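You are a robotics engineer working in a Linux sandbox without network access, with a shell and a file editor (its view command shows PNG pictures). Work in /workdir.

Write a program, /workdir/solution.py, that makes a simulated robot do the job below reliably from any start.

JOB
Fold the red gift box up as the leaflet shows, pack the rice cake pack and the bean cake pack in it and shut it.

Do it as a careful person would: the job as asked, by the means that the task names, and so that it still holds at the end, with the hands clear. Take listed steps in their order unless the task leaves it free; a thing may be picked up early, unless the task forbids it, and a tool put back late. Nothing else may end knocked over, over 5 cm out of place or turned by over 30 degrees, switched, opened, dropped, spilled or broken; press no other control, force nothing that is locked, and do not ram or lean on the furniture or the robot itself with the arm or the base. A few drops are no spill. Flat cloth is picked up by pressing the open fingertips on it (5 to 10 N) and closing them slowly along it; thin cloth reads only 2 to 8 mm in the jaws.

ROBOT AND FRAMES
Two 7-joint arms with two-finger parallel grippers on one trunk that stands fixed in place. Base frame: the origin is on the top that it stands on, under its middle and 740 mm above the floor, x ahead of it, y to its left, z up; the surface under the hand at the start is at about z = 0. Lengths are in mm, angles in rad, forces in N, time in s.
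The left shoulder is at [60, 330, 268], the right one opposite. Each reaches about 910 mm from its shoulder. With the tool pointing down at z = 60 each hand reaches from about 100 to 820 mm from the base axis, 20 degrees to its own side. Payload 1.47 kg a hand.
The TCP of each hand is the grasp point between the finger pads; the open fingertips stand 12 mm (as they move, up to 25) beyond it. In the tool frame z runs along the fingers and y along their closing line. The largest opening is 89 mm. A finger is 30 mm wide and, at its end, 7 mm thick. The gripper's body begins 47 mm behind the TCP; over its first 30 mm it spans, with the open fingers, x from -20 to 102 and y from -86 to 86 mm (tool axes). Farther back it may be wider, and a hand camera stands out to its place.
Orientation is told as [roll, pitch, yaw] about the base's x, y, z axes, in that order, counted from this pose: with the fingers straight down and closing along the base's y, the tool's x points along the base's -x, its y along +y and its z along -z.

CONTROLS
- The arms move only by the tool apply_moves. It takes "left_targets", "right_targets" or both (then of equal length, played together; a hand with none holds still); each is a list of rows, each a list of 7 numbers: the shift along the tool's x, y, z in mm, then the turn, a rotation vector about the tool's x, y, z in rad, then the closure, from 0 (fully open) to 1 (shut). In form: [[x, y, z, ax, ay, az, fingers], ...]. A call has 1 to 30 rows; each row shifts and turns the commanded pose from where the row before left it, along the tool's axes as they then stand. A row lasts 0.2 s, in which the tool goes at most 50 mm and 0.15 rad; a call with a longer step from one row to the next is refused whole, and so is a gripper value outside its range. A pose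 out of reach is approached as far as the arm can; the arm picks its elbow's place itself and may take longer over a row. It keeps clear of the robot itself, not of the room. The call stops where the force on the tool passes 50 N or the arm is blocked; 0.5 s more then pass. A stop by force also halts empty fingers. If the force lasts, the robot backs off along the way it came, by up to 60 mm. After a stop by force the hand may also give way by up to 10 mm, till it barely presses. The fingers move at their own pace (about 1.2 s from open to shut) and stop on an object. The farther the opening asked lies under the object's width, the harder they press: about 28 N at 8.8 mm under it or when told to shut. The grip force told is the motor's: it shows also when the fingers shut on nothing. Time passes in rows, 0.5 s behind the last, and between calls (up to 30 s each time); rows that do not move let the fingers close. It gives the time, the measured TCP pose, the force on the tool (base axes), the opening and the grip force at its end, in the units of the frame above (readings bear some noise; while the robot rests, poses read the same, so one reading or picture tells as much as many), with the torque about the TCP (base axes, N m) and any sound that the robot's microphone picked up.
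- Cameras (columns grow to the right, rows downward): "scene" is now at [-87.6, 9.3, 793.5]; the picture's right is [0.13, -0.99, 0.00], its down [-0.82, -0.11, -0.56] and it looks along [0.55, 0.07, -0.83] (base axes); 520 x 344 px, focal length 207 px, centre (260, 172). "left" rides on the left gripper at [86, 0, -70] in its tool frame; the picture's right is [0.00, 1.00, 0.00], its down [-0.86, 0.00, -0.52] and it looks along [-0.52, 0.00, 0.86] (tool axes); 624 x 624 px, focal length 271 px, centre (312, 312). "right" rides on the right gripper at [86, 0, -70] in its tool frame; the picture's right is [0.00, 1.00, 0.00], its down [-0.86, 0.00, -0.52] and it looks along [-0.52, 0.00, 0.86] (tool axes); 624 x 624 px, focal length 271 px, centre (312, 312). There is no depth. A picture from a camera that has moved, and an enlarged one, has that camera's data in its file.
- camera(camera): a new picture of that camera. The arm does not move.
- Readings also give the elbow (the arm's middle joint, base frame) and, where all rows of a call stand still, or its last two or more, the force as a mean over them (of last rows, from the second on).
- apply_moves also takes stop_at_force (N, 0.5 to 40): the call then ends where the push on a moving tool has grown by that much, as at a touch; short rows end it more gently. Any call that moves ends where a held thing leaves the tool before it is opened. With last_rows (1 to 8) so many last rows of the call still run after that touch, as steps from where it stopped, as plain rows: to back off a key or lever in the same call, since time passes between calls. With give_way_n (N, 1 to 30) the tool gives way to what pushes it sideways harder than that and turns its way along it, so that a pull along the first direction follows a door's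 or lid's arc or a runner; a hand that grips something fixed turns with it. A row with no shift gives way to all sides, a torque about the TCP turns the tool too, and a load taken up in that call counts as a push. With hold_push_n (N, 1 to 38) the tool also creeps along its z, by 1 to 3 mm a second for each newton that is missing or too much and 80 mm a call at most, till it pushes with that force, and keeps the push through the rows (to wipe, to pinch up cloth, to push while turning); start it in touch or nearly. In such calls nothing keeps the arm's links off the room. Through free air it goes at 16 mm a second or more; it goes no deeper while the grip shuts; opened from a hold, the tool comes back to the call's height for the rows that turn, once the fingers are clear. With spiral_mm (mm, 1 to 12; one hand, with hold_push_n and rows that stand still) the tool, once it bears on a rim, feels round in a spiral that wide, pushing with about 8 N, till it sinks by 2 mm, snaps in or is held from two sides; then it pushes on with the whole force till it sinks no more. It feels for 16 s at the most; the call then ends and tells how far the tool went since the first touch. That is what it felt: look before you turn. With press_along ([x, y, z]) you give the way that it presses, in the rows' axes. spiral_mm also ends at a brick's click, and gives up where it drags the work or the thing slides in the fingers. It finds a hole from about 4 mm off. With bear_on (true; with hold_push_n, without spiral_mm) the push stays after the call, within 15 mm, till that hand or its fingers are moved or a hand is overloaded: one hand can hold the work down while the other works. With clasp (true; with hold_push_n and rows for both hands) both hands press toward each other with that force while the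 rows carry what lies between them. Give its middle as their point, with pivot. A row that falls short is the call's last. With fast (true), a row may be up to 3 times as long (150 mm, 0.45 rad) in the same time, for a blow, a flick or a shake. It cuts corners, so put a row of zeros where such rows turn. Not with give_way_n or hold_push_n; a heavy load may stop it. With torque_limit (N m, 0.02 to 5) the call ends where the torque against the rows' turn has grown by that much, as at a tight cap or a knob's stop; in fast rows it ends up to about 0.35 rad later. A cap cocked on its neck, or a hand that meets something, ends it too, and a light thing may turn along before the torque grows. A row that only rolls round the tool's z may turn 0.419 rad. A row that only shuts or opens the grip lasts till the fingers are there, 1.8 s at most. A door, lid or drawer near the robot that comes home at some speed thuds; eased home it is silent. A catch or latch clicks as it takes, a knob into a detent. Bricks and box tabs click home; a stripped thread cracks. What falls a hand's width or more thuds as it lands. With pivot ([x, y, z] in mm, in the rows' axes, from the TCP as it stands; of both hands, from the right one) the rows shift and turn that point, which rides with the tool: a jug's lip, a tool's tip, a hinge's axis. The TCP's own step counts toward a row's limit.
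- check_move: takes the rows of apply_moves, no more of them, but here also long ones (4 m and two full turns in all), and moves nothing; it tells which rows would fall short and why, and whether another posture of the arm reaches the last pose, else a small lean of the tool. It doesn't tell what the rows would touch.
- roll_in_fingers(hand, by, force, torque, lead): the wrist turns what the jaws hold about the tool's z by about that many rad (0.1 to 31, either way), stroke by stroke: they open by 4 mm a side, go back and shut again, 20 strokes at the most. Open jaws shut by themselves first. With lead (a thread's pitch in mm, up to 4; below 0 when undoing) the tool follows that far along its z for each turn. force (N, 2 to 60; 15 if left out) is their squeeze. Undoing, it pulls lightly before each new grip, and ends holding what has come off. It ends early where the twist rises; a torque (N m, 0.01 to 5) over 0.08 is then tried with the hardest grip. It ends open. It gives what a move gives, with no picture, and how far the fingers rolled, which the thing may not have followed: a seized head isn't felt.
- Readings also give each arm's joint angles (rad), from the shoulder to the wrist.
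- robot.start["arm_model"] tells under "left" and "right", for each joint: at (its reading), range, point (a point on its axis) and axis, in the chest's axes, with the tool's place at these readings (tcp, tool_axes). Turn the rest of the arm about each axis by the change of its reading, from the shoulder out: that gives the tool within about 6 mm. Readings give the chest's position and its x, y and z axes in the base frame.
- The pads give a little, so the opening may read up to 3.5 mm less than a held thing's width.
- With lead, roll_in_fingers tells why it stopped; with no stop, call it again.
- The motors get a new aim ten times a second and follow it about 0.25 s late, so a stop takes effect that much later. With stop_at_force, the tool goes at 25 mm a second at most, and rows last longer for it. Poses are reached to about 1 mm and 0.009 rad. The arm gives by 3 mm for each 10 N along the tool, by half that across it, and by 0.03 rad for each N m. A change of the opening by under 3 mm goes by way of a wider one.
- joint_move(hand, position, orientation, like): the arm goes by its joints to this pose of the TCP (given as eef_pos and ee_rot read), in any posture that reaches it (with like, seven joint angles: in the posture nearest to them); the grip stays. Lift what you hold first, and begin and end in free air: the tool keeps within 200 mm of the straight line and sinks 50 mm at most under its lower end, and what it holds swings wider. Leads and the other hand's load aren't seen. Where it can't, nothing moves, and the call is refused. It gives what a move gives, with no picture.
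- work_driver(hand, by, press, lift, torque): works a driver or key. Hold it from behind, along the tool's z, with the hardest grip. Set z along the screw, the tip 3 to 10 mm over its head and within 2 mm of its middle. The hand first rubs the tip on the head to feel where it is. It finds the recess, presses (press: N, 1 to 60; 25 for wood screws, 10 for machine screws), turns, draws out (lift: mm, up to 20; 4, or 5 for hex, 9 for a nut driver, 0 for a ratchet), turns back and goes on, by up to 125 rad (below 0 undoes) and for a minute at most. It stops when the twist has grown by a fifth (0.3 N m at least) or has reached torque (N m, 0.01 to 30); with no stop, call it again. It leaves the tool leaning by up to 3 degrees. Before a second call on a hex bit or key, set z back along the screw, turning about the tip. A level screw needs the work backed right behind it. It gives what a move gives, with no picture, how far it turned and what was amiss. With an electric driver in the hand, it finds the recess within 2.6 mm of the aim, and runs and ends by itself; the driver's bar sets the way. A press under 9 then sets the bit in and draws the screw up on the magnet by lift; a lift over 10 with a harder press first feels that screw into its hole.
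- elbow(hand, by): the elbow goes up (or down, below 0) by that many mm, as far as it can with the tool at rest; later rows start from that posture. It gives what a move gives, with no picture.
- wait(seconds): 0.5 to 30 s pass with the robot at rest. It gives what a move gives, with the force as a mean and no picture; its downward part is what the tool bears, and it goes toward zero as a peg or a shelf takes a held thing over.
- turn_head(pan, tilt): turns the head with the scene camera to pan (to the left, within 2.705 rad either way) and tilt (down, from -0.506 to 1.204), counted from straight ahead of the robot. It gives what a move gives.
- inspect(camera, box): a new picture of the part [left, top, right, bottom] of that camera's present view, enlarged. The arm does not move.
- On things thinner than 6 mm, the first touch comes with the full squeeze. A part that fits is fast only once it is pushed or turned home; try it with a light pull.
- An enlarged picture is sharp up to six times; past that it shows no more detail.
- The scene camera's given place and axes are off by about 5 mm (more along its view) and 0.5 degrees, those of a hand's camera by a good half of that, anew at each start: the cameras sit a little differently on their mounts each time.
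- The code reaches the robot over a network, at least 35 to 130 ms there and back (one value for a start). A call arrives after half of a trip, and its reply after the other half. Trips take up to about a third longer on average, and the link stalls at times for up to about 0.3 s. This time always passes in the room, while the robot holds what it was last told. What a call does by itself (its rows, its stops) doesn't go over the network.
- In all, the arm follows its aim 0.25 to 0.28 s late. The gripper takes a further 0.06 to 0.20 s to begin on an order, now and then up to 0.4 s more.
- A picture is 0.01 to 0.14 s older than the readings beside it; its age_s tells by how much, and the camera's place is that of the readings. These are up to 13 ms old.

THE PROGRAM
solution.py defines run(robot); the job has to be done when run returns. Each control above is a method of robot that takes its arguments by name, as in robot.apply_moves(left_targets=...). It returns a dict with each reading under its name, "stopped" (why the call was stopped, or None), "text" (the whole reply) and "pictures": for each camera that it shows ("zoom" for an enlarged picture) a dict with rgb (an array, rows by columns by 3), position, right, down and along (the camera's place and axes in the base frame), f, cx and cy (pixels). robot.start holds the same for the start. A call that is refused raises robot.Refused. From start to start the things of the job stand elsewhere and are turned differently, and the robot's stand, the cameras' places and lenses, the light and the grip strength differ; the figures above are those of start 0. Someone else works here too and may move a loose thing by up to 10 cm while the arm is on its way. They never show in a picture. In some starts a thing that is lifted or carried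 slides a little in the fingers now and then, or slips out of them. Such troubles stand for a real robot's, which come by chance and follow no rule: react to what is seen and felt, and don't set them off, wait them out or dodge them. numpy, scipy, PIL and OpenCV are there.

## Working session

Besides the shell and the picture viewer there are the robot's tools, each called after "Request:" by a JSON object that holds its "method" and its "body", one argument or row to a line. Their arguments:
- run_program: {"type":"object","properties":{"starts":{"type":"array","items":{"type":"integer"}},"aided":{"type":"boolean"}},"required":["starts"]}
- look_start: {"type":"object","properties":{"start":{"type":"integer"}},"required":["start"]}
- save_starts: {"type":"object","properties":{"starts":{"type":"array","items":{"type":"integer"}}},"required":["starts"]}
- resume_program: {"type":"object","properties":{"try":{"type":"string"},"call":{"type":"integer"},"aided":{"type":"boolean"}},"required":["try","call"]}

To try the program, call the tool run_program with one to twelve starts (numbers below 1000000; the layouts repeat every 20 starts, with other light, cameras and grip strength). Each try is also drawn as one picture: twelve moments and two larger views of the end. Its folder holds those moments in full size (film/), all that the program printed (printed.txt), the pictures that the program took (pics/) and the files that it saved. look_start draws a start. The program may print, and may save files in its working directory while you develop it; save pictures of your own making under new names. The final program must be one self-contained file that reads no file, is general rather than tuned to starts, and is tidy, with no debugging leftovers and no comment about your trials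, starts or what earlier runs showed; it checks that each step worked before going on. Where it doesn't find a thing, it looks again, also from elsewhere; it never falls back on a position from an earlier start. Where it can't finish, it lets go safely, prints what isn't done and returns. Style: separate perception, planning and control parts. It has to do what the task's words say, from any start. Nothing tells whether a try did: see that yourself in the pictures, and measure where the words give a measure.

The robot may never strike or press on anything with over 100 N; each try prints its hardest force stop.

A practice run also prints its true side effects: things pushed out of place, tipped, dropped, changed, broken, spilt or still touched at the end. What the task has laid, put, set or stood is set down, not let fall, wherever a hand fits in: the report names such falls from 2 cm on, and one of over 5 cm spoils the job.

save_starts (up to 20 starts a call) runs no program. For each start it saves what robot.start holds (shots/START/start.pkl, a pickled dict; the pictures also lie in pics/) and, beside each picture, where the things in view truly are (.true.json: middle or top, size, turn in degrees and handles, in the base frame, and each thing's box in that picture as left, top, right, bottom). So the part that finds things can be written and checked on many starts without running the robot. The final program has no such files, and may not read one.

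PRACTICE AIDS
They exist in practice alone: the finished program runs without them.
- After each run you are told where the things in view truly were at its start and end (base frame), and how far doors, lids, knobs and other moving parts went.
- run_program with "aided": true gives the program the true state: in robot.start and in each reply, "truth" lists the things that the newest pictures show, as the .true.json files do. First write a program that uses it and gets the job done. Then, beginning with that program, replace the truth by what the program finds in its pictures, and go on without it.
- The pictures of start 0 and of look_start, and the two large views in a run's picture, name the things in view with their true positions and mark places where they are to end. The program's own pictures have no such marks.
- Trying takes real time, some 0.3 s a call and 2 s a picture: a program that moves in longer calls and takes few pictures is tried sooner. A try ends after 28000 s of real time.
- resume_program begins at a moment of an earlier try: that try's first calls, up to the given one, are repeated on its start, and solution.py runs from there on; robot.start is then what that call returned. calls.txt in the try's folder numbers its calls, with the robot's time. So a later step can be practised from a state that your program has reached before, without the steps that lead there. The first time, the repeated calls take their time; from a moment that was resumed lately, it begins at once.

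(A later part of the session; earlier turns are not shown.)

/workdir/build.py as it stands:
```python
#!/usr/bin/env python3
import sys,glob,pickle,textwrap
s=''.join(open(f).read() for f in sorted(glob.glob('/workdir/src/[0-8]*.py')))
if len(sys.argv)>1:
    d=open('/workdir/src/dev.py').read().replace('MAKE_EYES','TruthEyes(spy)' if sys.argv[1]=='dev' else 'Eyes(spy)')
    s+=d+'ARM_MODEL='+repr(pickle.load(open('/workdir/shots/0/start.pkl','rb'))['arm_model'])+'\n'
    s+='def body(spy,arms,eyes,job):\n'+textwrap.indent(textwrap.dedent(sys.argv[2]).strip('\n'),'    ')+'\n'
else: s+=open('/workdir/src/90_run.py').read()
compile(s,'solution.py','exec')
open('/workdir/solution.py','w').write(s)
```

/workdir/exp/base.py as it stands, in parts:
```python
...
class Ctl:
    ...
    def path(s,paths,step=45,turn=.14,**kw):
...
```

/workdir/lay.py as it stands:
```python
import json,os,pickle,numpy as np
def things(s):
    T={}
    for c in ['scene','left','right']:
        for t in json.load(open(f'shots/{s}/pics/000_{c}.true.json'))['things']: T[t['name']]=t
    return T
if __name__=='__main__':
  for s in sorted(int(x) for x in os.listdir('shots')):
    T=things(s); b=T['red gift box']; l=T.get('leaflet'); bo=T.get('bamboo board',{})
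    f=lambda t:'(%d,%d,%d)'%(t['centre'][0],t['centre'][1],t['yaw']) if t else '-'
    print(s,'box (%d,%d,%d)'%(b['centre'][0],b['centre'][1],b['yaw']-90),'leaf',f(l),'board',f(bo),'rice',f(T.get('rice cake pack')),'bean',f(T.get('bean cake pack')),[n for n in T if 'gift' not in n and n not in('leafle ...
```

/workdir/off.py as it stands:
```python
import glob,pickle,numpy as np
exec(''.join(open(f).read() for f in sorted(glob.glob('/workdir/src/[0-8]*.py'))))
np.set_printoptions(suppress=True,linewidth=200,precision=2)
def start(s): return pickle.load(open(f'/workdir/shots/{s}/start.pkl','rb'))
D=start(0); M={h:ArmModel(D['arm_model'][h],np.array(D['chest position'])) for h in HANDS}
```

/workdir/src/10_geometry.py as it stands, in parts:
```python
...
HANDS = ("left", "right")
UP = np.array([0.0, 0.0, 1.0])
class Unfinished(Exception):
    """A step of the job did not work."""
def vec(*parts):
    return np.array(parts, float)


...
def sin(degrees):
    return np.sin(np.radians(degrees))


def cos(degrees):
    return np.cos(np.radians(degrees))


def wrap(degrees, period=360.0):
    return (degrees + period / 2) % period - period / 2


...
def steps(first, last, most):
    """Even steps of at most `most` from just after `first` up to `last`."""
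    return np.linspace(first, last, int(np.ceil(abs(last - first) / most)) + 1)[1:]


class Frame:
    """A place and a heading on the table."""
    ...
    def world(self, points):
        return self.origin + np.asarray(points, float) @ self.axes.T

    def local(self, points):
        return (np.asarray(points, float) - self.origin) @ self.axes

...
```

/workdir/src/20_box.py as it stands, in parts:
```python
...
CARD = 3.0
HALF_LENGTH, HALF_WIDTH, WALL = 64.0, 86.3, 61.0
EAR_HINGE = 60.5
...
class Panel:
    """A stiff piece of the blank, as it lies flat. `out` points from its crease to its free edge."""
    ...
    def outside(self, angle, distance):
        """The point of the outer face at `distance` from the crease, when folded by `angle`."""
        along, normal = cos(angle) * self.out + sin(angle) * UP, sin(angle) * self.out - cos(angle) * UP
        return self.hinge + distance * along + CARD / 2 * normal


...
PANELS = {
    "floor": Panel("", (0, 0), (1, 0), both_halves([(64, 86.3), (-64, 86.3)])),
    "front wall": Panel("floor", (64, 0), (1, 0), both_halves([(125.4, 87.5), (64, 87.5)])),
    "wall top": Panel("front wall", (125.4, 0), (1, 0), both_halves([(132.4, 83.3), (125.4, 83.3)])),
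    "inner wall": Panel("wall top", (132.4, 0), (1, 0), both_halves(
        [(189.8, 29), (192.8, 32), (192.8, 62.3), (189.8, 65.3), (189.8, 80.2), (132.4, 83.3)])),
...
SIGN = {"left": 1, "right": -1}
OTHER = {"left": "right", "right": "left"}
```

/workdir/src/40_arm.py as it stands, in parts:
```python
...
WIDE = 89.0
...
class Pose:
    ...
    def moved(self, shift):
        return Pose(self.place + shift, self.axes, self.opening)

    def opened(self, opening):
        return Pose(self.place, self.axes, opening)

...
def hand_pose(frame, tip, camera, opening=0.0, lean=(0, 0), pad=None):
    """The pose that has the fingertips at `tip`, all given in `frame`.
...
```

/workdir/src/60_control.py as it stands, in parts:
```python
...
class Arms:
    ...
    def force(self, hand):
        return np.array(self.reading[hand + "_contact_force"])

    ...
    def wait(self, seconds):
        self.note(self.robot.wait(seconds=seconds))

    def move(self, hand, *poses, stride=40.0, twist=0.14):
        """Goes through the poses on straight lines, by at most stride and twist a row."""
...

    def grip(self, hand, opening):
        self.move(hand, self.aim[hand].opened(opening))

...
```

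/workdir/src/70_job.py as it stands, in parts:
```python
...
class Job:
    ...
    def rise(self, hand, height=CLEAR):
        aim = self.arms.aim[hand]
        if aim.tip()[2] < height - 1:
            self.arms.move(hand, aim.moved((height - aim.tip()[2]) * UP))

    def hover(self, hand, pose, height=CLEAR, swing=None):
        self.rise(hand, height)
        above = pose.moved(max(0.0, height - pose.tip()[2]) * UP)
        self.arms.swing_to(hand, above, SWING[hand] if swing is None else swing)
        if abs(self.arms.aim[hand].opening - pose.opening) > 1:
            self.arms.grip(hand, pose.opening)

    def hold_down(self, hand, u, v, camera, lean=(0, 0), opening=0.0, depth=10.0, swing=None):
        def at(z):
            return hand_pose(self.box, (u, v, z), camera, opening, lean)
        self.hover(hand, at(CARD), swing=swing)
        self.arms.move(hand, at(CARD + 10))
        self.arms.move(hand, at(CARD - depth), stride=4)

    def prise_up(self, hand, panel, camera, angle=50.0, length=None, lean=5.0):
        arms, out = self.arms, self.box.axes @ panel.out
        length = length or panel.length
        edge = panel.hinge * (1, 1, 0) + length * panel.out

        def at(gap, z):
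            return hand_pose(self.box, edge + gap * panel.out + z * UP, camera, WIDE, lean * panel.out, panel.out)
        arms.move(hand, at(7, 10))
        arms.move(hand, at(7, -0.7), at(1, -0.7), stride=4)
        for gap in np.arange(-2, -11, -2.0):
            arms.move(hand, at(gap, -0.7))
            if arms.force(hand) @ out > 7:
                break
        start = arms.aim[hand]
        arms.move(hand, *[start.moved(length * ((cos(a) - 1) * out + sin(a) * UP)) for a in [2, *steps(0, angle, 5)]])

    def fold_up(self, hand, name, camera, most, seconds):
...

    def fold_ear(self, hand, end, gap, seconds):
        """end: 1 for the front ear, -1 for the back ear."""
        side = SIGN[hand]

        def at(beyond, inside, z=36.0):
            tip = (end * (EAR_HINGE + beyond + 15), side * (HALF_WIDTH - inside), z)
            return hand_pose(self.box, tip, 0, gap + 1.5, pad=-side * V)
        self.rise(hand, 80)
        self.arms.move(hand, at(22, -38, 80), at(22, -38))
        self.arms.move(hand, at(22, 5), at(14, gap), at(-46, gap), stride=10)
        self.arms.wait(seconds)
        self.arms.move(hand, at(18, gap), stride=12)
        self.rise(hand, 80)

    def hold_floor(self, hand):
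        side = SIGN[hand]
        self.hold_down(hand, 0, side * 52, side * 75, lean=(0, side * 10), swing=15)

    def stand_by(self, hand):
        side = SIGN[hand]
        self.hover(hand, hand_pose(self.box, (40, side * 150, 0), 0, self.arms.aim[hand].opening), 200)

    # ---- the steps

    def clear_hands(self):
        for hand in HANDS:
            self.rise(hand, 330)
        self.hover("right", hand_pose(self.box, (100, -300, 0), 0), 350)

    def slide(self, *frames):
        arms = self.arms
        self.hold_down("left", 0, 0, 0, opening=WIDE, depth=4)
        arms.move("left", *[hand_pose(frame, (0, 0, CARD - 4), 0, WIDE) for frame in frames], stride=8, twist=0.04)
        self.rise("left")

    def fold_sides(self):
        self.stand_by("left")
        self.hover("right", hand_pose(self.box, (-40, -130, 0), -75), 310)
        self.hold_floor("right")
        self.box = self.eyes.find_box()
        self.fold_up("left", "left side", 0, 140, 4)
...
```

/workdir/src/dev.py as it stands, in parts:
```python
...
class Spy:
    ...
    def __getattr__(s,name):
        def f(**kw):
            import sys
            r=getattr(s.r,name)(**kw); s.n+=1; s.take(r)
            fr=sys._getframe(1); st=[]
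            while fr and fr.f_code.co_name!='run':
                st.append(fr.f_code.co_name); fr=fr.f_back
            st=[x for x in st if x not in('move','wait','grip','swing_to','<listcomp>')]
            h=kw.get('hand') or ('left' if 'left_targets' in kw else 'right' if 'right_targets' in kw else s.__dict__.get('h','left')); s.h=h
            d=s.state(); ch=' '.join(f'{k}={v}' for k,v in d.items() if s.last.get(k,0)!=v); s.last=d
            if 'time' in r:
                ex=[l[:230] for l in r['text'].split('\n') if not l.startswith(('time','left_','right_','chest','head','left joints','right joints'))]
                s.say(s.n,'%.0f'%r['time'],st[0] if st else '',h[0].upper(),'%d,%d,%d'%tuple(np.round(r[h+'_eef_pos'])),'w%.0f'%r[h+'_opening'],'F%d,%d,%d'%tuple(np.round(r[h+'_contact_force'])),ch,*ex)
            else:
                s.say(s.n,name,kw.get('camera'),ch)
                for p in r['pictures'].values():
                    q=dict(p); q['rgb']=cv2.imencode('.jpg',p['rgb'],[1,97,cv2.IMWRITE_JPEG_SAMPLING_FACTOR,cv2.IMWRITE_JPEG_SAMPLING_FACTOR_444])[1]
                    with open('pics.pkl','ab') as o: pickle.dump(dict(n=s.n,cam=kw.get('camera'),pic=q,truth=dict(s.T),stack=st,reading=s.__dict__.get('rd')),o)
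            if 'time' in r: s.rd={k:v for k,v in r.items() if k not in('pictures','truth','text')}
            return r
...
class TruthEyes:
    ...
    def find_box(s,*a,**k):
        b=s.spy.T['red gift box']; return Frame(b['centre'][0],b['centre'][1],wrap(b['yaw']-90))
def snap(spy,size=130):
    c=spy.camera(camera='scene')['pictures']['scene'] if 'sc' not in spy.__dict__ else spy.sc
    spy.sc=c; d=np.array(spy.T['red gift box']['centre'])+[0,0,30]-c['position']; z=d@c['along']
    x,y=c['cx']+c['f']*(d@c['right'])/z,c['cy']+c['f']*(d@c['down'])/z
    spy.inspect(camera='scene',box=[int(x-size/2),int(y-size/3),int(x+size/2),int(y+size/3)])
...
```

View /workdir/v/lay.png

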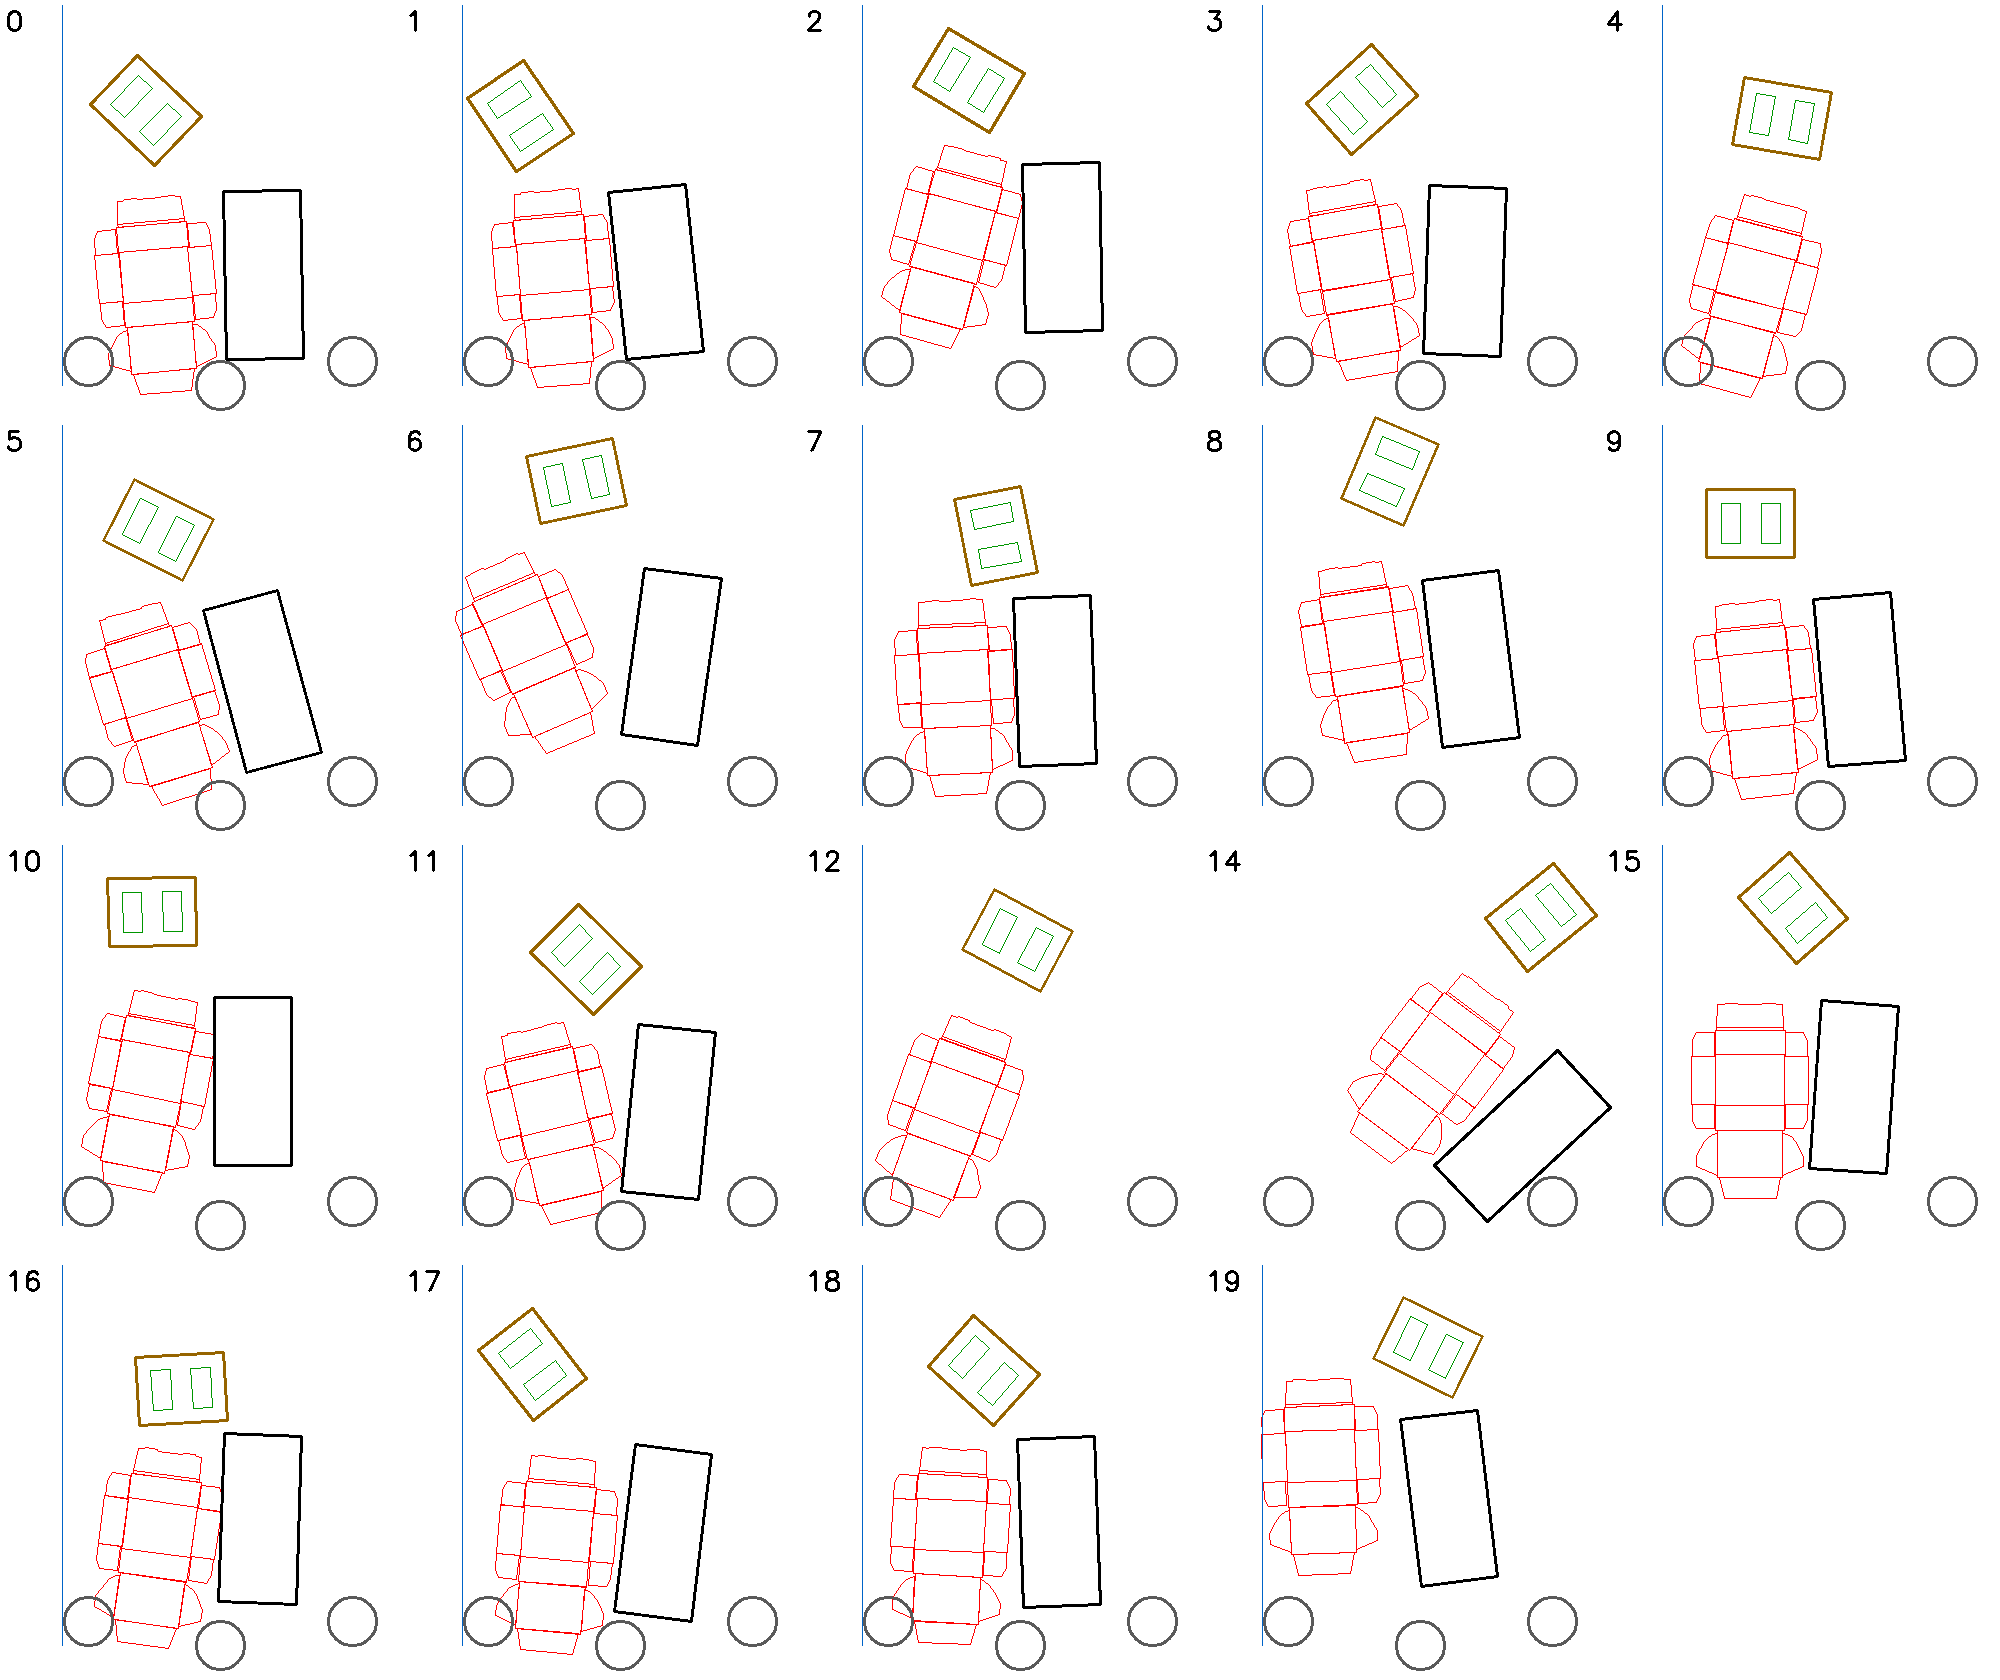

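```bash
cd /workdir
cat > src/45_room.py <<'E'

# ======================================================================================
# Planning: a place to work
# ======================================================================================

LEAFLET_HALF, LEAFLET_HEIGHT = vec(210, 96.5), 265.0
BOARD_HALF, BOARD_HEIGHT = vec(85, 110), 12.0
POSTS, POST_RADIUS = np.array([(60.0, 330), (60, -330), (0, 0)]), 62.0


def outline(*names):
    """Points every 12 mm round these panels, as they lie flat."""
    points = []
    for name in names:
        corners = PANELS[name].outline
        for a, b in zip(corners, np.roll(corners, -1, axis=0)):
            points += [a + share * (b - a) for share in steps(0, 1, 12 / np.linalg.norm(b - a))]
    return np.array(points)


def distance_to(frame, half, points):
    """Of points on the table from a rectangle; below 0 inside it."""
    beyond = np.abs((points - frame.origin[:2]) @ frame.axes[:2, :2]) - half
    return np.linalg.norm(np.maximum(beyond, 0), axis=-1) + np.minimum(beyond.max(axis=-1), 0)


def work_place(leaflet, board, card, fingers, reach):
    """Where the box should stand: beside the leaflet, about `reach` from the robot's middle.

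    card: the points of the box that lie on the table. fingers: where fingers go down beside it.
    """
    nearest = leaflet.local(np.zeros(3))[0]
    along, across, yaw = (grid.ravel() for grid in np.meshgrid(
        nearest + np.arange(200, 600, 5.0), np.arange(235, 330, 5.0), np.arange(-15, 21, 2.5)))
    centres = leaflet.world(np.c_[along, across, 0 * along])[:, :2]
    c, s = cos(leaflet.yaw + yaw)[:, None], sin(leaflet.yaw + yaw)[:, None]

    def placed(points):
        u, v = np.asarray(points, float).T
        return centres[:, None] + np.stack([c * u - s * v, s * u + c * v], axis=-1)

    def lack(distances, wanted):
        return np.maximum(wanted - distances.min(axis=1), 0) ** 2

    card, fingers = placed(cv2.convexHull(np.float32(card))[:, 0]), placed(fingers)
    card = np.concatenate([card + share * (np.roll(card, 1, axis=1) - card) for share in np.arange(0, 1, 0.25)], axis=1)
    cost = 0.01 * (np.linalg.norm(centres, axis=1) - reach) ** 2 + 0.03 * (across - 300) ** 2 + 0.5 * (yaw - 3) ** 2
    cost += 10 * lack(distance_to(board, BOARD_HALF, card), 20) + 10 * lack(distance_to(board, BOARD_HALF, fingers), 25)
    cost += 10 * lack(distance_to(leaflet, LEAFLET_HALF, card), 15) + lack(distance_to(leaflet, LEAFLET_HALF, fingers), 55)
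    for post in POSTS:
        cost += 0.3 * lack(np.linalg.norm(card - post, axis=-1), POST_RADIUS + 5)
    best = np.argmin(cost)
    return Frame(*centres[best], leaflet.yaw + yaw[best])

E
python3 - <<'E'
s=open('src/70_job.py').read()
a=s.index('    def fold_ear(self'); 
s=s[:a]+'''    def fold_ear(self, hand, end, gap, seconds):
        """end: 1 for the front ear, -1 for the back ear."""
        arms, side = self.arms, SIGN[hand]

        def at(beyond, inside, opening=0.0, z=18.0, lean=12.0):
            tip = (end * (EAR_HINGE + beyond + 15), side * (HALF_WIDTH - inside), z)
            off_base = 20 * np.clip(beyond / 40, 0, 1) if (hand, end) == ("left", -1) else 0
            return hand_pose(self.box, tip, 0, opening, (off_base, side * lean), pad=-side * V)
        self.hover(hand, at(40, -32), 85)
        arms.move(hand, at(40, -32))
        arms.move(hand, at(40, 12), at(27, 31), at(10, 40), at(10, 41, 25), at(10, 42, 50), at(8, 42, 50),
                  at(-28, 38, 46), at(-40, 29, 36, lean=8),
                  *[at(-40, inside, inside + 2, lean=3) for inside in np.linspace(24, gap, 2)], stride=9)
        arms.wait(seconds)
        arms.move(hand, at(-38, 29, 36, lean=8), at(-28, 38, 46), at(14, 42, 50), stride=12)
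        arms.move(hand, at(14, 30, 50, z=95))

    def hold_floor(self, hand):
        side = SIGN[hand]
        self.hold_down(hand, 0, side * 46, side * 75, lean=(0, side * 10), swing=15, depth=9)

    def stand_by(self, hand):
        side = SIGN[hand]
        self.hover(hand, hand_pose(self.box, (40, side * 150, 0), 0, self.arms.aim[hand].opening), 200)

    def on_side(self, hand, box, u=0.0, camera=0.0, lean=0.0, z=25.0):
        """The pose in which a hand holds the side that is next to it."""
        side = SIGN[hand]
        return hand_pose(box, (u, side * (HALF_WIDTH + z * sin(lean)), z), camera, 0, (0, side * lean))

    def take_side(self, hand, swing=None, **how):
        pose = self.on_side(hand, self.box, **how)
        self.hover(hand, pose.opened(60), swing=swing)
        self.arms.move(hand, pose.opened(60))
        self.arms.grip(hand, 0)

    def let_go(self, hand):
        self.arms.grip(hand, 50)
        self.rise(hand)

    def carry(self, goal):
        start = self.box
        self.take_side("left", lean=6)
        way = [Frame(*(start.origin + share * (goal.origin - start.origin))[:2], start.yaw + share * wrap(goal.yaw - start.yaw))
               for share in steps(0, 1, 0.1)]
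        self.arms.move("left", *[self.on_side("left", box, lean=6) for box in way])
        self.let_go("left")
        self.box = self.eyes.find_box()

    # ---- the steps

    def clear_hands(self):
        for hand in HANDS:
            self.rise(hand, 320)
        self.leaflet, self.board = self.eyes.find_room()

    def fold_sides(self):
        self.stand_by("left")
        self.hover("right", hand_pose(self.leaflet, (20, 170, 0), -75), 310)
        self.hold_floor("right")
        self.box = self.eyes.find_box()
        self.fold_up("left", "left side", 0, 140, 4)
        self.stand_by("right")
        self.carry(work_place(self.leaflet, self.board, outline(*PANELS),
                              [(0, -147), (115, -130), (-115, -130), (200, -30), (200, 10)], 430))
        self.hold_floor("left")
        self.box = self.eyes.find_box()
        self.fold_up("right", "right side", 0, 140, 4)

    def fold_ears(self):
        self.box = self.eyes.find_box()
        for end in (1, -1):
            self.fold_ear("right", end, 19, 2)
        self.stand_by("right")
        self.stand_by("left")
        self.hold_floor("right")
        self.box = self.eyes.find_box()
        for end in (1, -1):
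            self.fold_ear("left", end, 16, 2)
        self.stand_by("left")
        self.rise("right")

    def roll_front_wall(self):
        arms = self.arms
        self.take_side("right", u=-30, camera=180)
        arms.move("right", arms.aim["right"].moved(-5 * UP))
        self.box = self.eyes.find_box()
        both = Panel("front wall", (129, -10), (1, 0), [(189.8, 0)])
        self.hover("left", hand_pose(self.box, (195, -10, 0), 90, WIDE, pad=U))
        self.prise_up("left", both, 90)
        arms.move("left", arms.aim["left"].moved(self.box.axes @ (30 * U)), stride=12)
        arms.grip("left", 0)

        def pushing(wall, bend, opening=0.0, v=-10.0):
            both.hinge = vec(HALF_LENGTH + 65 * cos(wall), v, CARD / 2 + 65 * sin(wall))
            angle = wall + bend
            tip = both.outside(angle, 61) - 12 * UP if angle < 90 else both.outside(angle, 49)
            return hand_pose(self.box, tip + 5 * U, 90, opening, (20, 0), pad=-U)

        def pinching(opening, z, lean):
            return hand_pose(self.box, (HALF_LENGTH + 2, 30, z), 90, opening, (lean, 0), pad=U)
        arms.move("left", pushing(0, 15).moved(40 * UP), pushing(0, 18).moved(self.box.axes @ (6 * U)), stride=20)
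        arms.move("left", *[pushing(0, bend) for bend in steps(10, 50, 10)])
        arms.move("left", *[pushing(wall, 50, wall * 50 / 90, -10 + wall * 40 / 90) for wall in steps(0, 90, 7.5)])
        arms.move("left", *[pushing(90, bend, 50, 30) for bend in steps(50, 90, 10)])
        for pose in [pinching(50, 44, 18), pinching(45, 35, 10), pinching(40, 29, 4), pinching(35, 25, 0)]:
            arms.move("left", pose, twist=0.07)
        for opening in steps(35, 10, 5):
            arms.move("left", pinching(opening, 20, 0))
        arms.grip("left", 0)
        arms.wait(1)
        arms.grip("left", 40)
        self.rise("left")
        self.let_go("right")

'''
open('src/70_job.py','w').write(s)
s=open('src/dev.py').read()
s=s.replace('''def snap(''','''    def find_room(s):
        T=s.spy.T; l=T['leaflet']; r,g=T['rice cake pack'],T['bean cake pack']; c=(np.array(r['centre'])+g['centre'])/2
        return Frame(*l['centre'][:2],wrap(l['yaw']+180)),Frame(*c[:2],r['yaw'])
def snap(''')
s=s.replace("""'F%d,%d,%d'%tuple(np.round(r[h+'_contact_force'])),ch""","""'F%d,%d,%d'%tuple(np.round(r[h+'_contact_force'])),'o%d'%r[OTHER[h]+'_contact_force'][2],ch""")
open('src/dev.py','w').write(s)
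E
cat > /tmp/a.py <<'E'
import sys; sys.path.insert(0,'/workdir')
from off import *
from lay import things
import os,time
for k,s in enumerate(sorted(int(x) for x in os.listdir('shots'))):
    T=things(s)
    if 'leaflet' not in T: continue
    l=T['leaflet']; r,g=T['rice cake pack'],T['bean cake pack']; c=(np.array(r['centre'])+g['centre'])/2
    L,B=Frame(*l['centre'][:2],wrap(l['yaw']+180)),Frame(*c[:2],r['yaw'])
    t=time.time();F=[(0, -147), (115, -130), (-115, -130), (200, -30), (200, 10)];O=outline(*PANELS)
    b=work_place(L,B,O,F,430)
    w=lambda P:b.world(np.c_[np.array(P),np.zeros(len(P))])[:,:2]
    print(s,b.origin[:2].round(),b.yaw,'leaf',distance_to(L,LEAFLET_HALF,w(F))[:3].round(),'board',distance_to(B,BOARD_HALF,w(O)).min().round(),'base',np.linalg.norm(w(O)-POSTS[0],axis=1).min().round(),'ear',np.linalg.norm(w([(-115,118)])-POSTS[0]).round(),round(time.time()-t,1))
E
python3 /tmp/a.py
```

```text
0 [332. 188.] 8.5 leaf [53. 85. 55.] board 19.0 base 56.0 ear 147.0 0.6
1 [313. 225.] 23.5 leaf [ 73. 124.  55.] board 23.0 base 63.0 ear 109.0 0.5
2 [382. 194.] 3.5 leaf [57. 79. 69.] board 73.0 base 92.0 ear 201.0 0.6
3 [357. 185.] 0.5 leaf [57. 79. 69.] board 31.0 base 79.0 ear 183.0 0.6
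5 [370. 221.] 17.5 leaf [57. 96. 69.] board 36.0 base 78.0 ear 168.0 0.5
6 [393. 172.] -5.5 leaf [57. 79. 69.] board 115.0 base 79.0 ear 231.0 0.5
7 [368. 220.] 9.5 leaf [63. 95. 65.] board 43.0 base 73.0 ear 175.0 0.5
8 [391. 178.] 9.5 leaf [57. 79. 69.] board 135.0 base 110.0 ear 206.0 0.5
9 [378. 208.] 7.5 leaf [57. 79. 69.] board 42.0 base 88.0 ear 190.0 0.4
10 [380. 217.] 5.0 leaf [57. 84. 64.] board 119.0 base 77.0 ear 195.0 0.4
11 [357. 188.] 4.0 leaf [ 74. 110.  71.] board 20.0 base 75.0 ear 177.0 0.4
14 [429. -38.] -44.5 leaf [57. 79. 69.] board 117.0 base 225.0 ear 421.0 0.4
15 [391. 212.] 1.0 leaf [57. 84. 64.] board 105.0 base 67.0 ear 214.0 0.4
16 [327. 204.] 13.0 leaf [ 67. 113.  53.] board 21.0 base 51.0 ear 134.0 0.4
17 [350. 181.] 0.5 leaf [53. 85. 55.] board 21.0 base 73.0 ear 177.0 0.4
18 [378. 206.] 4.5 leaf [57. 79. 69.] board 32.0 base 84.0 ear 195.0 0.4
19 [380. 231.] 9.5 leaf [57. 79. 69.] board 152.0 base 83.0 ear 187.0 0.4
```

```bash
cd /workdir && ./build.py dev "
job.clear_hands()
job.fold_sides()
job.fold_ears()
snap(spy)
job.roll_front_wall()
snap(spy)
"
```

```text
(no output)
```

Request:
{"method": "run_program", "body": {
  "starts": [9],
  "aided": true
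}}

```text
start 9: the program ran to its end; ended at 61 s after 32 calls; force stops 1, the hardest at 56 N; side effects: gift is still touched; picture: runs/019_start9/film.png
truly, at the start (base frame, mm): red gift box middle [316.0, 162.0, 2.0], turned 96.0 degrees; rice cake pack middle [705.0, 223.0, 17.0], turned 180.0 degrees; red gift box inside top [314.0, 162.0, 3.0], turned 96.0 degrees; bean cake pack middle [705.0, 123.0, 17.0], turned 180.0 degrees; leaflet middle [313.0, -99.0, 133.0], turned -175.0 degrees; red gift box left front ear middle [418.0, 55.0, 2.0], turned to -0.0 degrees (shut 90.0, open 0.0); red gift box left side middle [329.0, 45.0, 2.0], turned to -0.0 degrees (shut 90.0, open 0.0); red gift box right front ear middle [393.0, 288.0, 2.0], turned to -0.0 degrees (shut 90.0, open 0.0); red gift box wall top middle [444.0, 176.0, 2.0], turned to -0.0 degrees (shut 90.0, open 0.0); red gift box front wall middle [410.0, 172.0, 2.0], turned to -0.0 degrees (shut 90.0, open 0.0); red gift box inner wall middle [477.0, 180.0, 2.0], turned to -0.0 degrees (shut 90.0, open 0.0); red gift box left back ear middle [239.0, 36.0, 2.0], turned to 0.0 degrees (shut 90.0, open 0.0); red gift box right side middle [303.0, 278.0, 2.0], turned to -0.0 degrees (shut 90.0, open 0.0); red gift box back wall middle [222.0, 152.0, 2.0], turned to -0.0 degrees (shut 90.0, open 0.0); red gift box right back ear middle [214.0, 268.0, 2.0], turned to 0.0 degrees (shut 90.0, open 0.0); bamboo board middle [705.0, 173.0, 6.0], turned 180.0 degrees
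truly, at the end (base frame, mm): red gift box middle [380.0, 208.0, 2.0], turned 97.0 degrees; rice cake pack middle [705.0, 223.0, 17.0], turned 180.0 degrees; red gift box inside top [378.0, 208.0, 3.0], turned 97.0 degrees; bean cake pack middle [705.0, 123.0, 17.0], turned 180.0 degrees; red gift box right side middle [368.0, 300.0, 32.0], turned to 79.0 degrees (shut 90.0, open 0.0); red gift box right front ear middle [458.0, 312.0, 31.0], turned to -0.9 degrees (shut 90.0, open 0.0); red gift box right back ear middle [279.0, 289.0, 31.0], turned to -0.9 degrees (shut 90.0, open 0.0); red gift box front wall middle [474.0, 220.0, 2.0], turned to 0.2 degrees (shut 90.0, open 0.0); red gift box back wall middle [286.0, 196.0, 2.0], turned to 0.0 degrees (shut 90.0, open 0.0); red gift box wall top middle [508.0, 225.0, 2.0], turned to 0.0 degrees (shut 90.0, open 0.0); red gift box left side middle [395.0, 92.0, 2.0], turned to 0.1 degrees (shut 90.0, open 0.0); red gift box inner wall middle [541.0, 229.0, 2.0], turned to -0.0 degrees (shut 90.0, open 0.0); leaflet middle [313.0, -99.0, 133.0], turned -175.0 degrees; red gift box left front ear middle [484.0, 104.0, 2.0], turned to 0.2 degrees (shut 90.0, open 0.0); red gift box left back ear middle [306.0, 81.0, 2.0], turned to 0.1 degrees (shut 90.0, open 0.0); red gift box lid middle [197.0, 185.0, 2.0], turned to 0.0 degrees (shut 90.0, open 0.0)
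truly, parts that move: red gift box left front ear turns from 90 (shut) to 0 (open) degrees: -0 at the start, -0 to 0.2 on the way, 0.2 at the end; red gift box left side turns from 90 (shut) to 0 (open) degrees: -0 at the start, -0 to 0.1 on the way, 0.1 at the end; red gift box right front ear turns from 90 (shut) to 0 (open) degrees: -0 at the start, -6.4 to -0 on the way, -0.9 at the end; red gift box wall top turns from 90 (shut) to 0 (open) degrees: -0 at the start, -0 to -0 on the way, 0 at the end; red gift box front wall turns from 90 (shut) to 0 (open) degrees: -0 at the start, -0 to 0.3 on the way, 0.2 at the end; red gift box inner wall turns from 90 (shut) to 0 (open) degrees: -0 at the start, -0 to -0 on the way, -0 at the end; red gift box left back ear turns from 90 (shut) to 0 (open) degrees: 0 at the start, 0 to 0.1 on the way, 0.1 at the end; red gift box right side turns from 90 (shut) to 0 (open) degrees: -0 at the start, -0 to 138 on the way, 79 at the end
FAILED the left hand did not get through: stopped in row 5 (left hand): the force on the tool passed its limit at 56 N (the readings are from after the stop); the commanded pose is now the measured one
32 {'feR': 0, 'sR': 0, 'feL': -1, 'wt': 0, 'fw': 0, 'iw': 0, 'beR': 0, 'sL': 79, 'bw': 0, 'beL': -1, 'wR': 0, 'wL': 0, 'lid': 0, 'box': '380,208,2,y7,t0'}
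```

```bash
cd /workdir && ./lg
```

```text
/workdir/runs/019_start9
1 1 rise L 432,474,332 w89 F0,0,1 o0 box=316,162,2,y6,t0
2 2 rise R 460,-42,332 w89 F0,0,1 o0 
3 5 hover L 340,315,212 w89 F0,0,-1 o0 
4 11 hover R 317,72,334 w89 F0,0,0 o0 
5 13 hover R 318,72,334 w0 F0,0,0 o0 
6 16 hover R 322,112,153 w0 F-1,0,0 o0 
7 17 hold_down R 322,112,37 w0 F0,1,0 o0 
8 18 hold_down R 322,113,29 w0 F-8,-7,24 o0 
9 20 hover L 305,263,142 w89 F0,0,1 o24 
10 21 prise_up L 304,272,25 w89 F0,0,0 o23 box=317,162,2,y6,t0
11 22 prise_up L 306,267,16 w89 F-1,2,5 o23 box=317,163,2,y6,t0
12 23 prise_up L 307,266,16 w89 F-1,7,5 o23 
13 24 prise_up L 307,265,15 w89 F-2,13,7 o22 
14 27 prise_up L 308,242,63 w89 F-2,10,7 o23 sL=51 box=317,162,2,y7,t0
15 29 fold_up L 305,268,22 w89 F0,0,1 o22 sL=21
16 32 fold_up L 312,207,63 w30 F-1,4,5 o23 feL=-4 sL=137 beL=-4
17 36 fold_up L 312,207,63 w30 F-1,3,5 o23 feL=-6 sL=138 beL=-6
18 38 fold_up L 303,280,82 w29 F-1,0,0 o23 feL=-1 sL=79 beL=-1
19 40 rise R 321,112,225 w0 F-1,-1,0 o0 
20 42 hover R 372,17,224 w0 F2,0,0 o0 
21 44 rise L 303,280,153 w29 F0,0,0 o0 
22 45 hover L 307,252,151 w29 F0,0,0 o0 
23 46 hover L 307,253,151 w60 F1,0,0 o0 
24 48 take_side L 306,253,49 w60 F0,0,0 o0 
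25 49 take_side L 306,253,49 w3 F0,0,0 o0 sL=84 box=316,162,2,y6,t0
26 52 carry L 366,299,49 w3 F1,0,0 o0 box=378,208,2,y7,t0
27 53 let_go L 366,299,49 w50 F0,0,0 o0 sL=79
28 54 rise L 365,298,153 w50 F-1,-1,0 o0 
29 56 hover L 372,258,154 w50 F0,0,0 o0 
30 58 hover L 372,258,154 w0 F0,0,0 o0 
31 59 hold_down L 372,257,38 w0 F0,0,0 o0 
32 61 hold_down L 374,257,30 w0 F-2,0,5 o0 box=380,208,2,y7,t0 stops so far: 1, the hardest at 56 N stopped in row 5 (left hand): the force on the tool passed its limit at 56 N (the readings are from after the stop); the commanded pose is now the measured one
FAILED the left hand did not get through: stopped in row 5 (left hand): the force on the tool passed its limit at 56 N (the readings are from after the stop); the commanded pose is now the measured one
```

```bash
cd /workdir && python3 - <<'E'
s=open('src/70_job.py').read()
s=s.replace('''opening=0.0, depth=10.0, swing=None):''','''opening=0.0, force=16.0, swing=None):''')
s=s.replace('''        self.arms.move(hand, at(CARD - depth), stride=4)
''','''        self.arms.move(hand, at(CARD - 3), stride=4)
        self.arms.press(hand, -UP, force)
''')
s=s.replace(", swing=15, depth=9)",", swing=15)")
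s=s.replace('''        arms.move(hand, at(7, -0.7), at(1, -0.7), stride=4)
        for gap in np.arange(-2, -11, -2.0):
            arms.move(hand, at(gap, -0.7))
            if arms.force(hand) @ out > 7:
                break
''','''        arms.move(hand, at(7, -0.5), at(0, -0.5), stride=4)
        arms.press(hand, -out, 9)
''')
s=s.replace('''        self.hold_floor("left")
        self.box = self.eyes.find_box()
        self.fold_up("right"''','''
    def fold_sides2(self):
        self.hold_floor("left")
        self.box = self.eyes.find_box()
        self.fold_up("right"''')
open('src/70_job.py','w').write(s)
s=open('src/60_control.py').read()
s=s.replace('''    def grip(self''','''    def press(self, hand, way, force):
        """Edges on along `way` until the hand pushes with about this force."""
        for _ in range(7):
            missing = force + self.force(hand) @ way
            if missing < 1.5:
                return
            self.move(hand, self.aim[hand].moved(np.clip(missing / 3.2, 1.0, 2.5) * way))
        raise Unfinished(f"the {hand} hand met nothing to press on")

    def grip(self''')
open('src/60_control.py','w').write(s)
E
./build.py dev "
arms.aim['left'].opening=50
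job.fold_sides2()
job.fold_ears()
snap(spy)
job.roll_front_wall()
snap(spy)
"
```

```text
(no output)
```

Request:
{"method": "resume_program", "body": {
  "try": "019_start9",
  "call": 28,
  "aided": true
}}

```text
start 9: the program ran to its end; ended at 201 s after 84 calls; force stops 1, the hardest at 55 N; side effects: gift front is still touched; gift inner is still touched; gift left side is still touched; picture: runs/020_start9/film.png
truly, at the start (base frame, mm): red gift box middle [316.0, 162.0, 2.0], turned 96.0 degrees; rice cake pack middle [705.0, 223.0, 17.0], turned 180.0 degrees; red gift box inside top [314.0, 162.0, 3.0], turned 96.0 degrees; bean cake pack middle [705.0, 123.0, 17.0], turned 180.0 degrees; leaflet middle [313.0, -99.0, 133.0], turned -175.0 degrees; red gift box left front ear middle [418.0, 55.0, 2.0], turned to -0.0 degrees (shut 90.0, open 0.0); red gift box left side middle [329.0, 45.0, 2.0], turned to -0.0 degrees (shut 90.0, open 0.0); red gift box right front ear middle [393.0, 288.0, 2.0], turned to -0.0 degrees (shut 90.0, open 0.0); red gift box wall top middle [444.0, 176.0, 2.0], turned to -0.0 degrees (shut 90.0, open 0.0); red gift box front wall middle [410.0, 172.0, 2.0], turned to -0.0 degrees (shut 90.0, open 0.0); red gift box inner wall middle [477.0, 180.0, 2.0], turned to -0.0 degrees (shut 90.0, open 0.0); red gift box left back ear middle [239.0, 36.0, 2.0], turned to 0.0 degrees (shut 90.0, open 0.0); red gift box right side middle [303.0, 278.0, 2.0], turned to -0.0 degrees (shut 90.0, open 0.0); red gift box back wall middle [222.0, 152.0, 2.0], turned to -0.0 degrees (shut 90.0, open 0.0); red gift box right back ear middle [214.0, 268.0, 2.0], turned to 0.0 degrees (shut 90.0, open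 0.0); bamboo board middle [705.0, 173.0, 6.0], turned 180.0 degrees
truly, at the end (base frame, mm): red gift box middle [381.0, 211.0, 2.0], turned 97.0 degrees; rice cake pack middle [705.0, 223.0, 17.0], turned 180.0 degrees; red gift box inside top [380.0, 210.0, 3.0], turned 97.0 degrees; bean cake pack middle [705.0, 123.0, 17.0], turned 180.0 degrees; red gift box wall top middle [444.0, 219.0, 66.0], turned to 14.7 degrees (shut 90.0, open 0.0); red gift box inner wall middle [416.0, 215.0, 57.0], turned to 98.2 degrees (shut 90.0, open 0.0); red gift box left side middle [392.0, 125.0, 32.0], turned to 89.5 degrees (shut 90.0, open 0.0); red gift box left back ear middle [327.0, 146.0, 32.0], turned to 87.3 degrees (shut 90.0, open 0.0); red gift box front wall middle [445.0, 219.0, 32.0], turned to 89.9 degrees (shut 90.0, open 0.0); red gift box right front ear middle [434.0, 280.0, 36.0], turned to 90.4 degrees (shut 90.0, open 0.0); red gift box right side middle [370.0, 301.0, 32.0], turned to 80.6 degrees (shut 90.0, open 0.0); red gift box left front ear middle [449.0, 162.0, 32.0], turned to 89.6 degrees (shut 90.0, open 0.0); red gift box back wall middle [287.0, 199.0, 2.0], turned to 0.0 degrees (shut 90.0, open 0.0); red gift box right back ear middle [313.0, 265.0, 36.0], turned to 88.6 degrees (shut 90.0, open 0.0); red gift box left lid wing middle [209.0, 84.0, 2.0], turned to 0.2 degrees (shut 90.0, open 0.0); red gift box lid middle [199.0, 187.0, 2.0], turned to -0.0 degrees (shut 90.0, open 0.0)
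truly, parts that move: red gift box left front ear turns from 90 (shut) to 0 (open) degrees: -0 at the start, -4.2 to 155.7 on the way, 89.6 at the end; red gift box left side turns from 90 (shut) to 0 (open) degrees: -0 at the start, -0 to 136.8 on the way, 89.5 at the end; red gift box right front ear turns from 90 (shut) to 0 (open) degrees: -0 at the start, -6.4 to 161.7 on the way, 90.4 at the end; red gift box wall top turns from 90 (shut) to 0 (open) degrees: -0 at the start, -0 to 30.5 on the way, 14.7 at the end; red gift box front wall turns from 90 (shut) to 0 (open) degrees: -0 at the start, -0 to 90.4 on the way, 89.9 at the end; red gift box inner wall turns from 90 (shut) to 0 (open) degrees: -0 at the start, -0 to 98.2 on the way, 98.2 at the end; red gift box left back ear turns from 90 (shut) to 0 (open) degrees: 0 at the start, -4.2 to 155.6 on the way, 87.3 at the end; red gift box right side turns from 90 (shut) to 0 (open) degrees: -0 at the start, -0 to 138 on the way, 80.6 at the end
FAILED the left hand did not get through: stopped in row 2 (left hand): the force on the tool passed its limit at 55 N (the readings are from after the stop); the commanded pose is now the measured one
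84 {'sL': 81, 'beL': 89, 'feL': 90, 'bw': 0, 'fw': 90, 'wt': 15, 'sR': 90, 'wL': 0, 'iw': 98, 'beR': 87, 'lid': 0, 'feR': 90, 'wR': 0, 'box': '381,211,2,y7,t0'}
```

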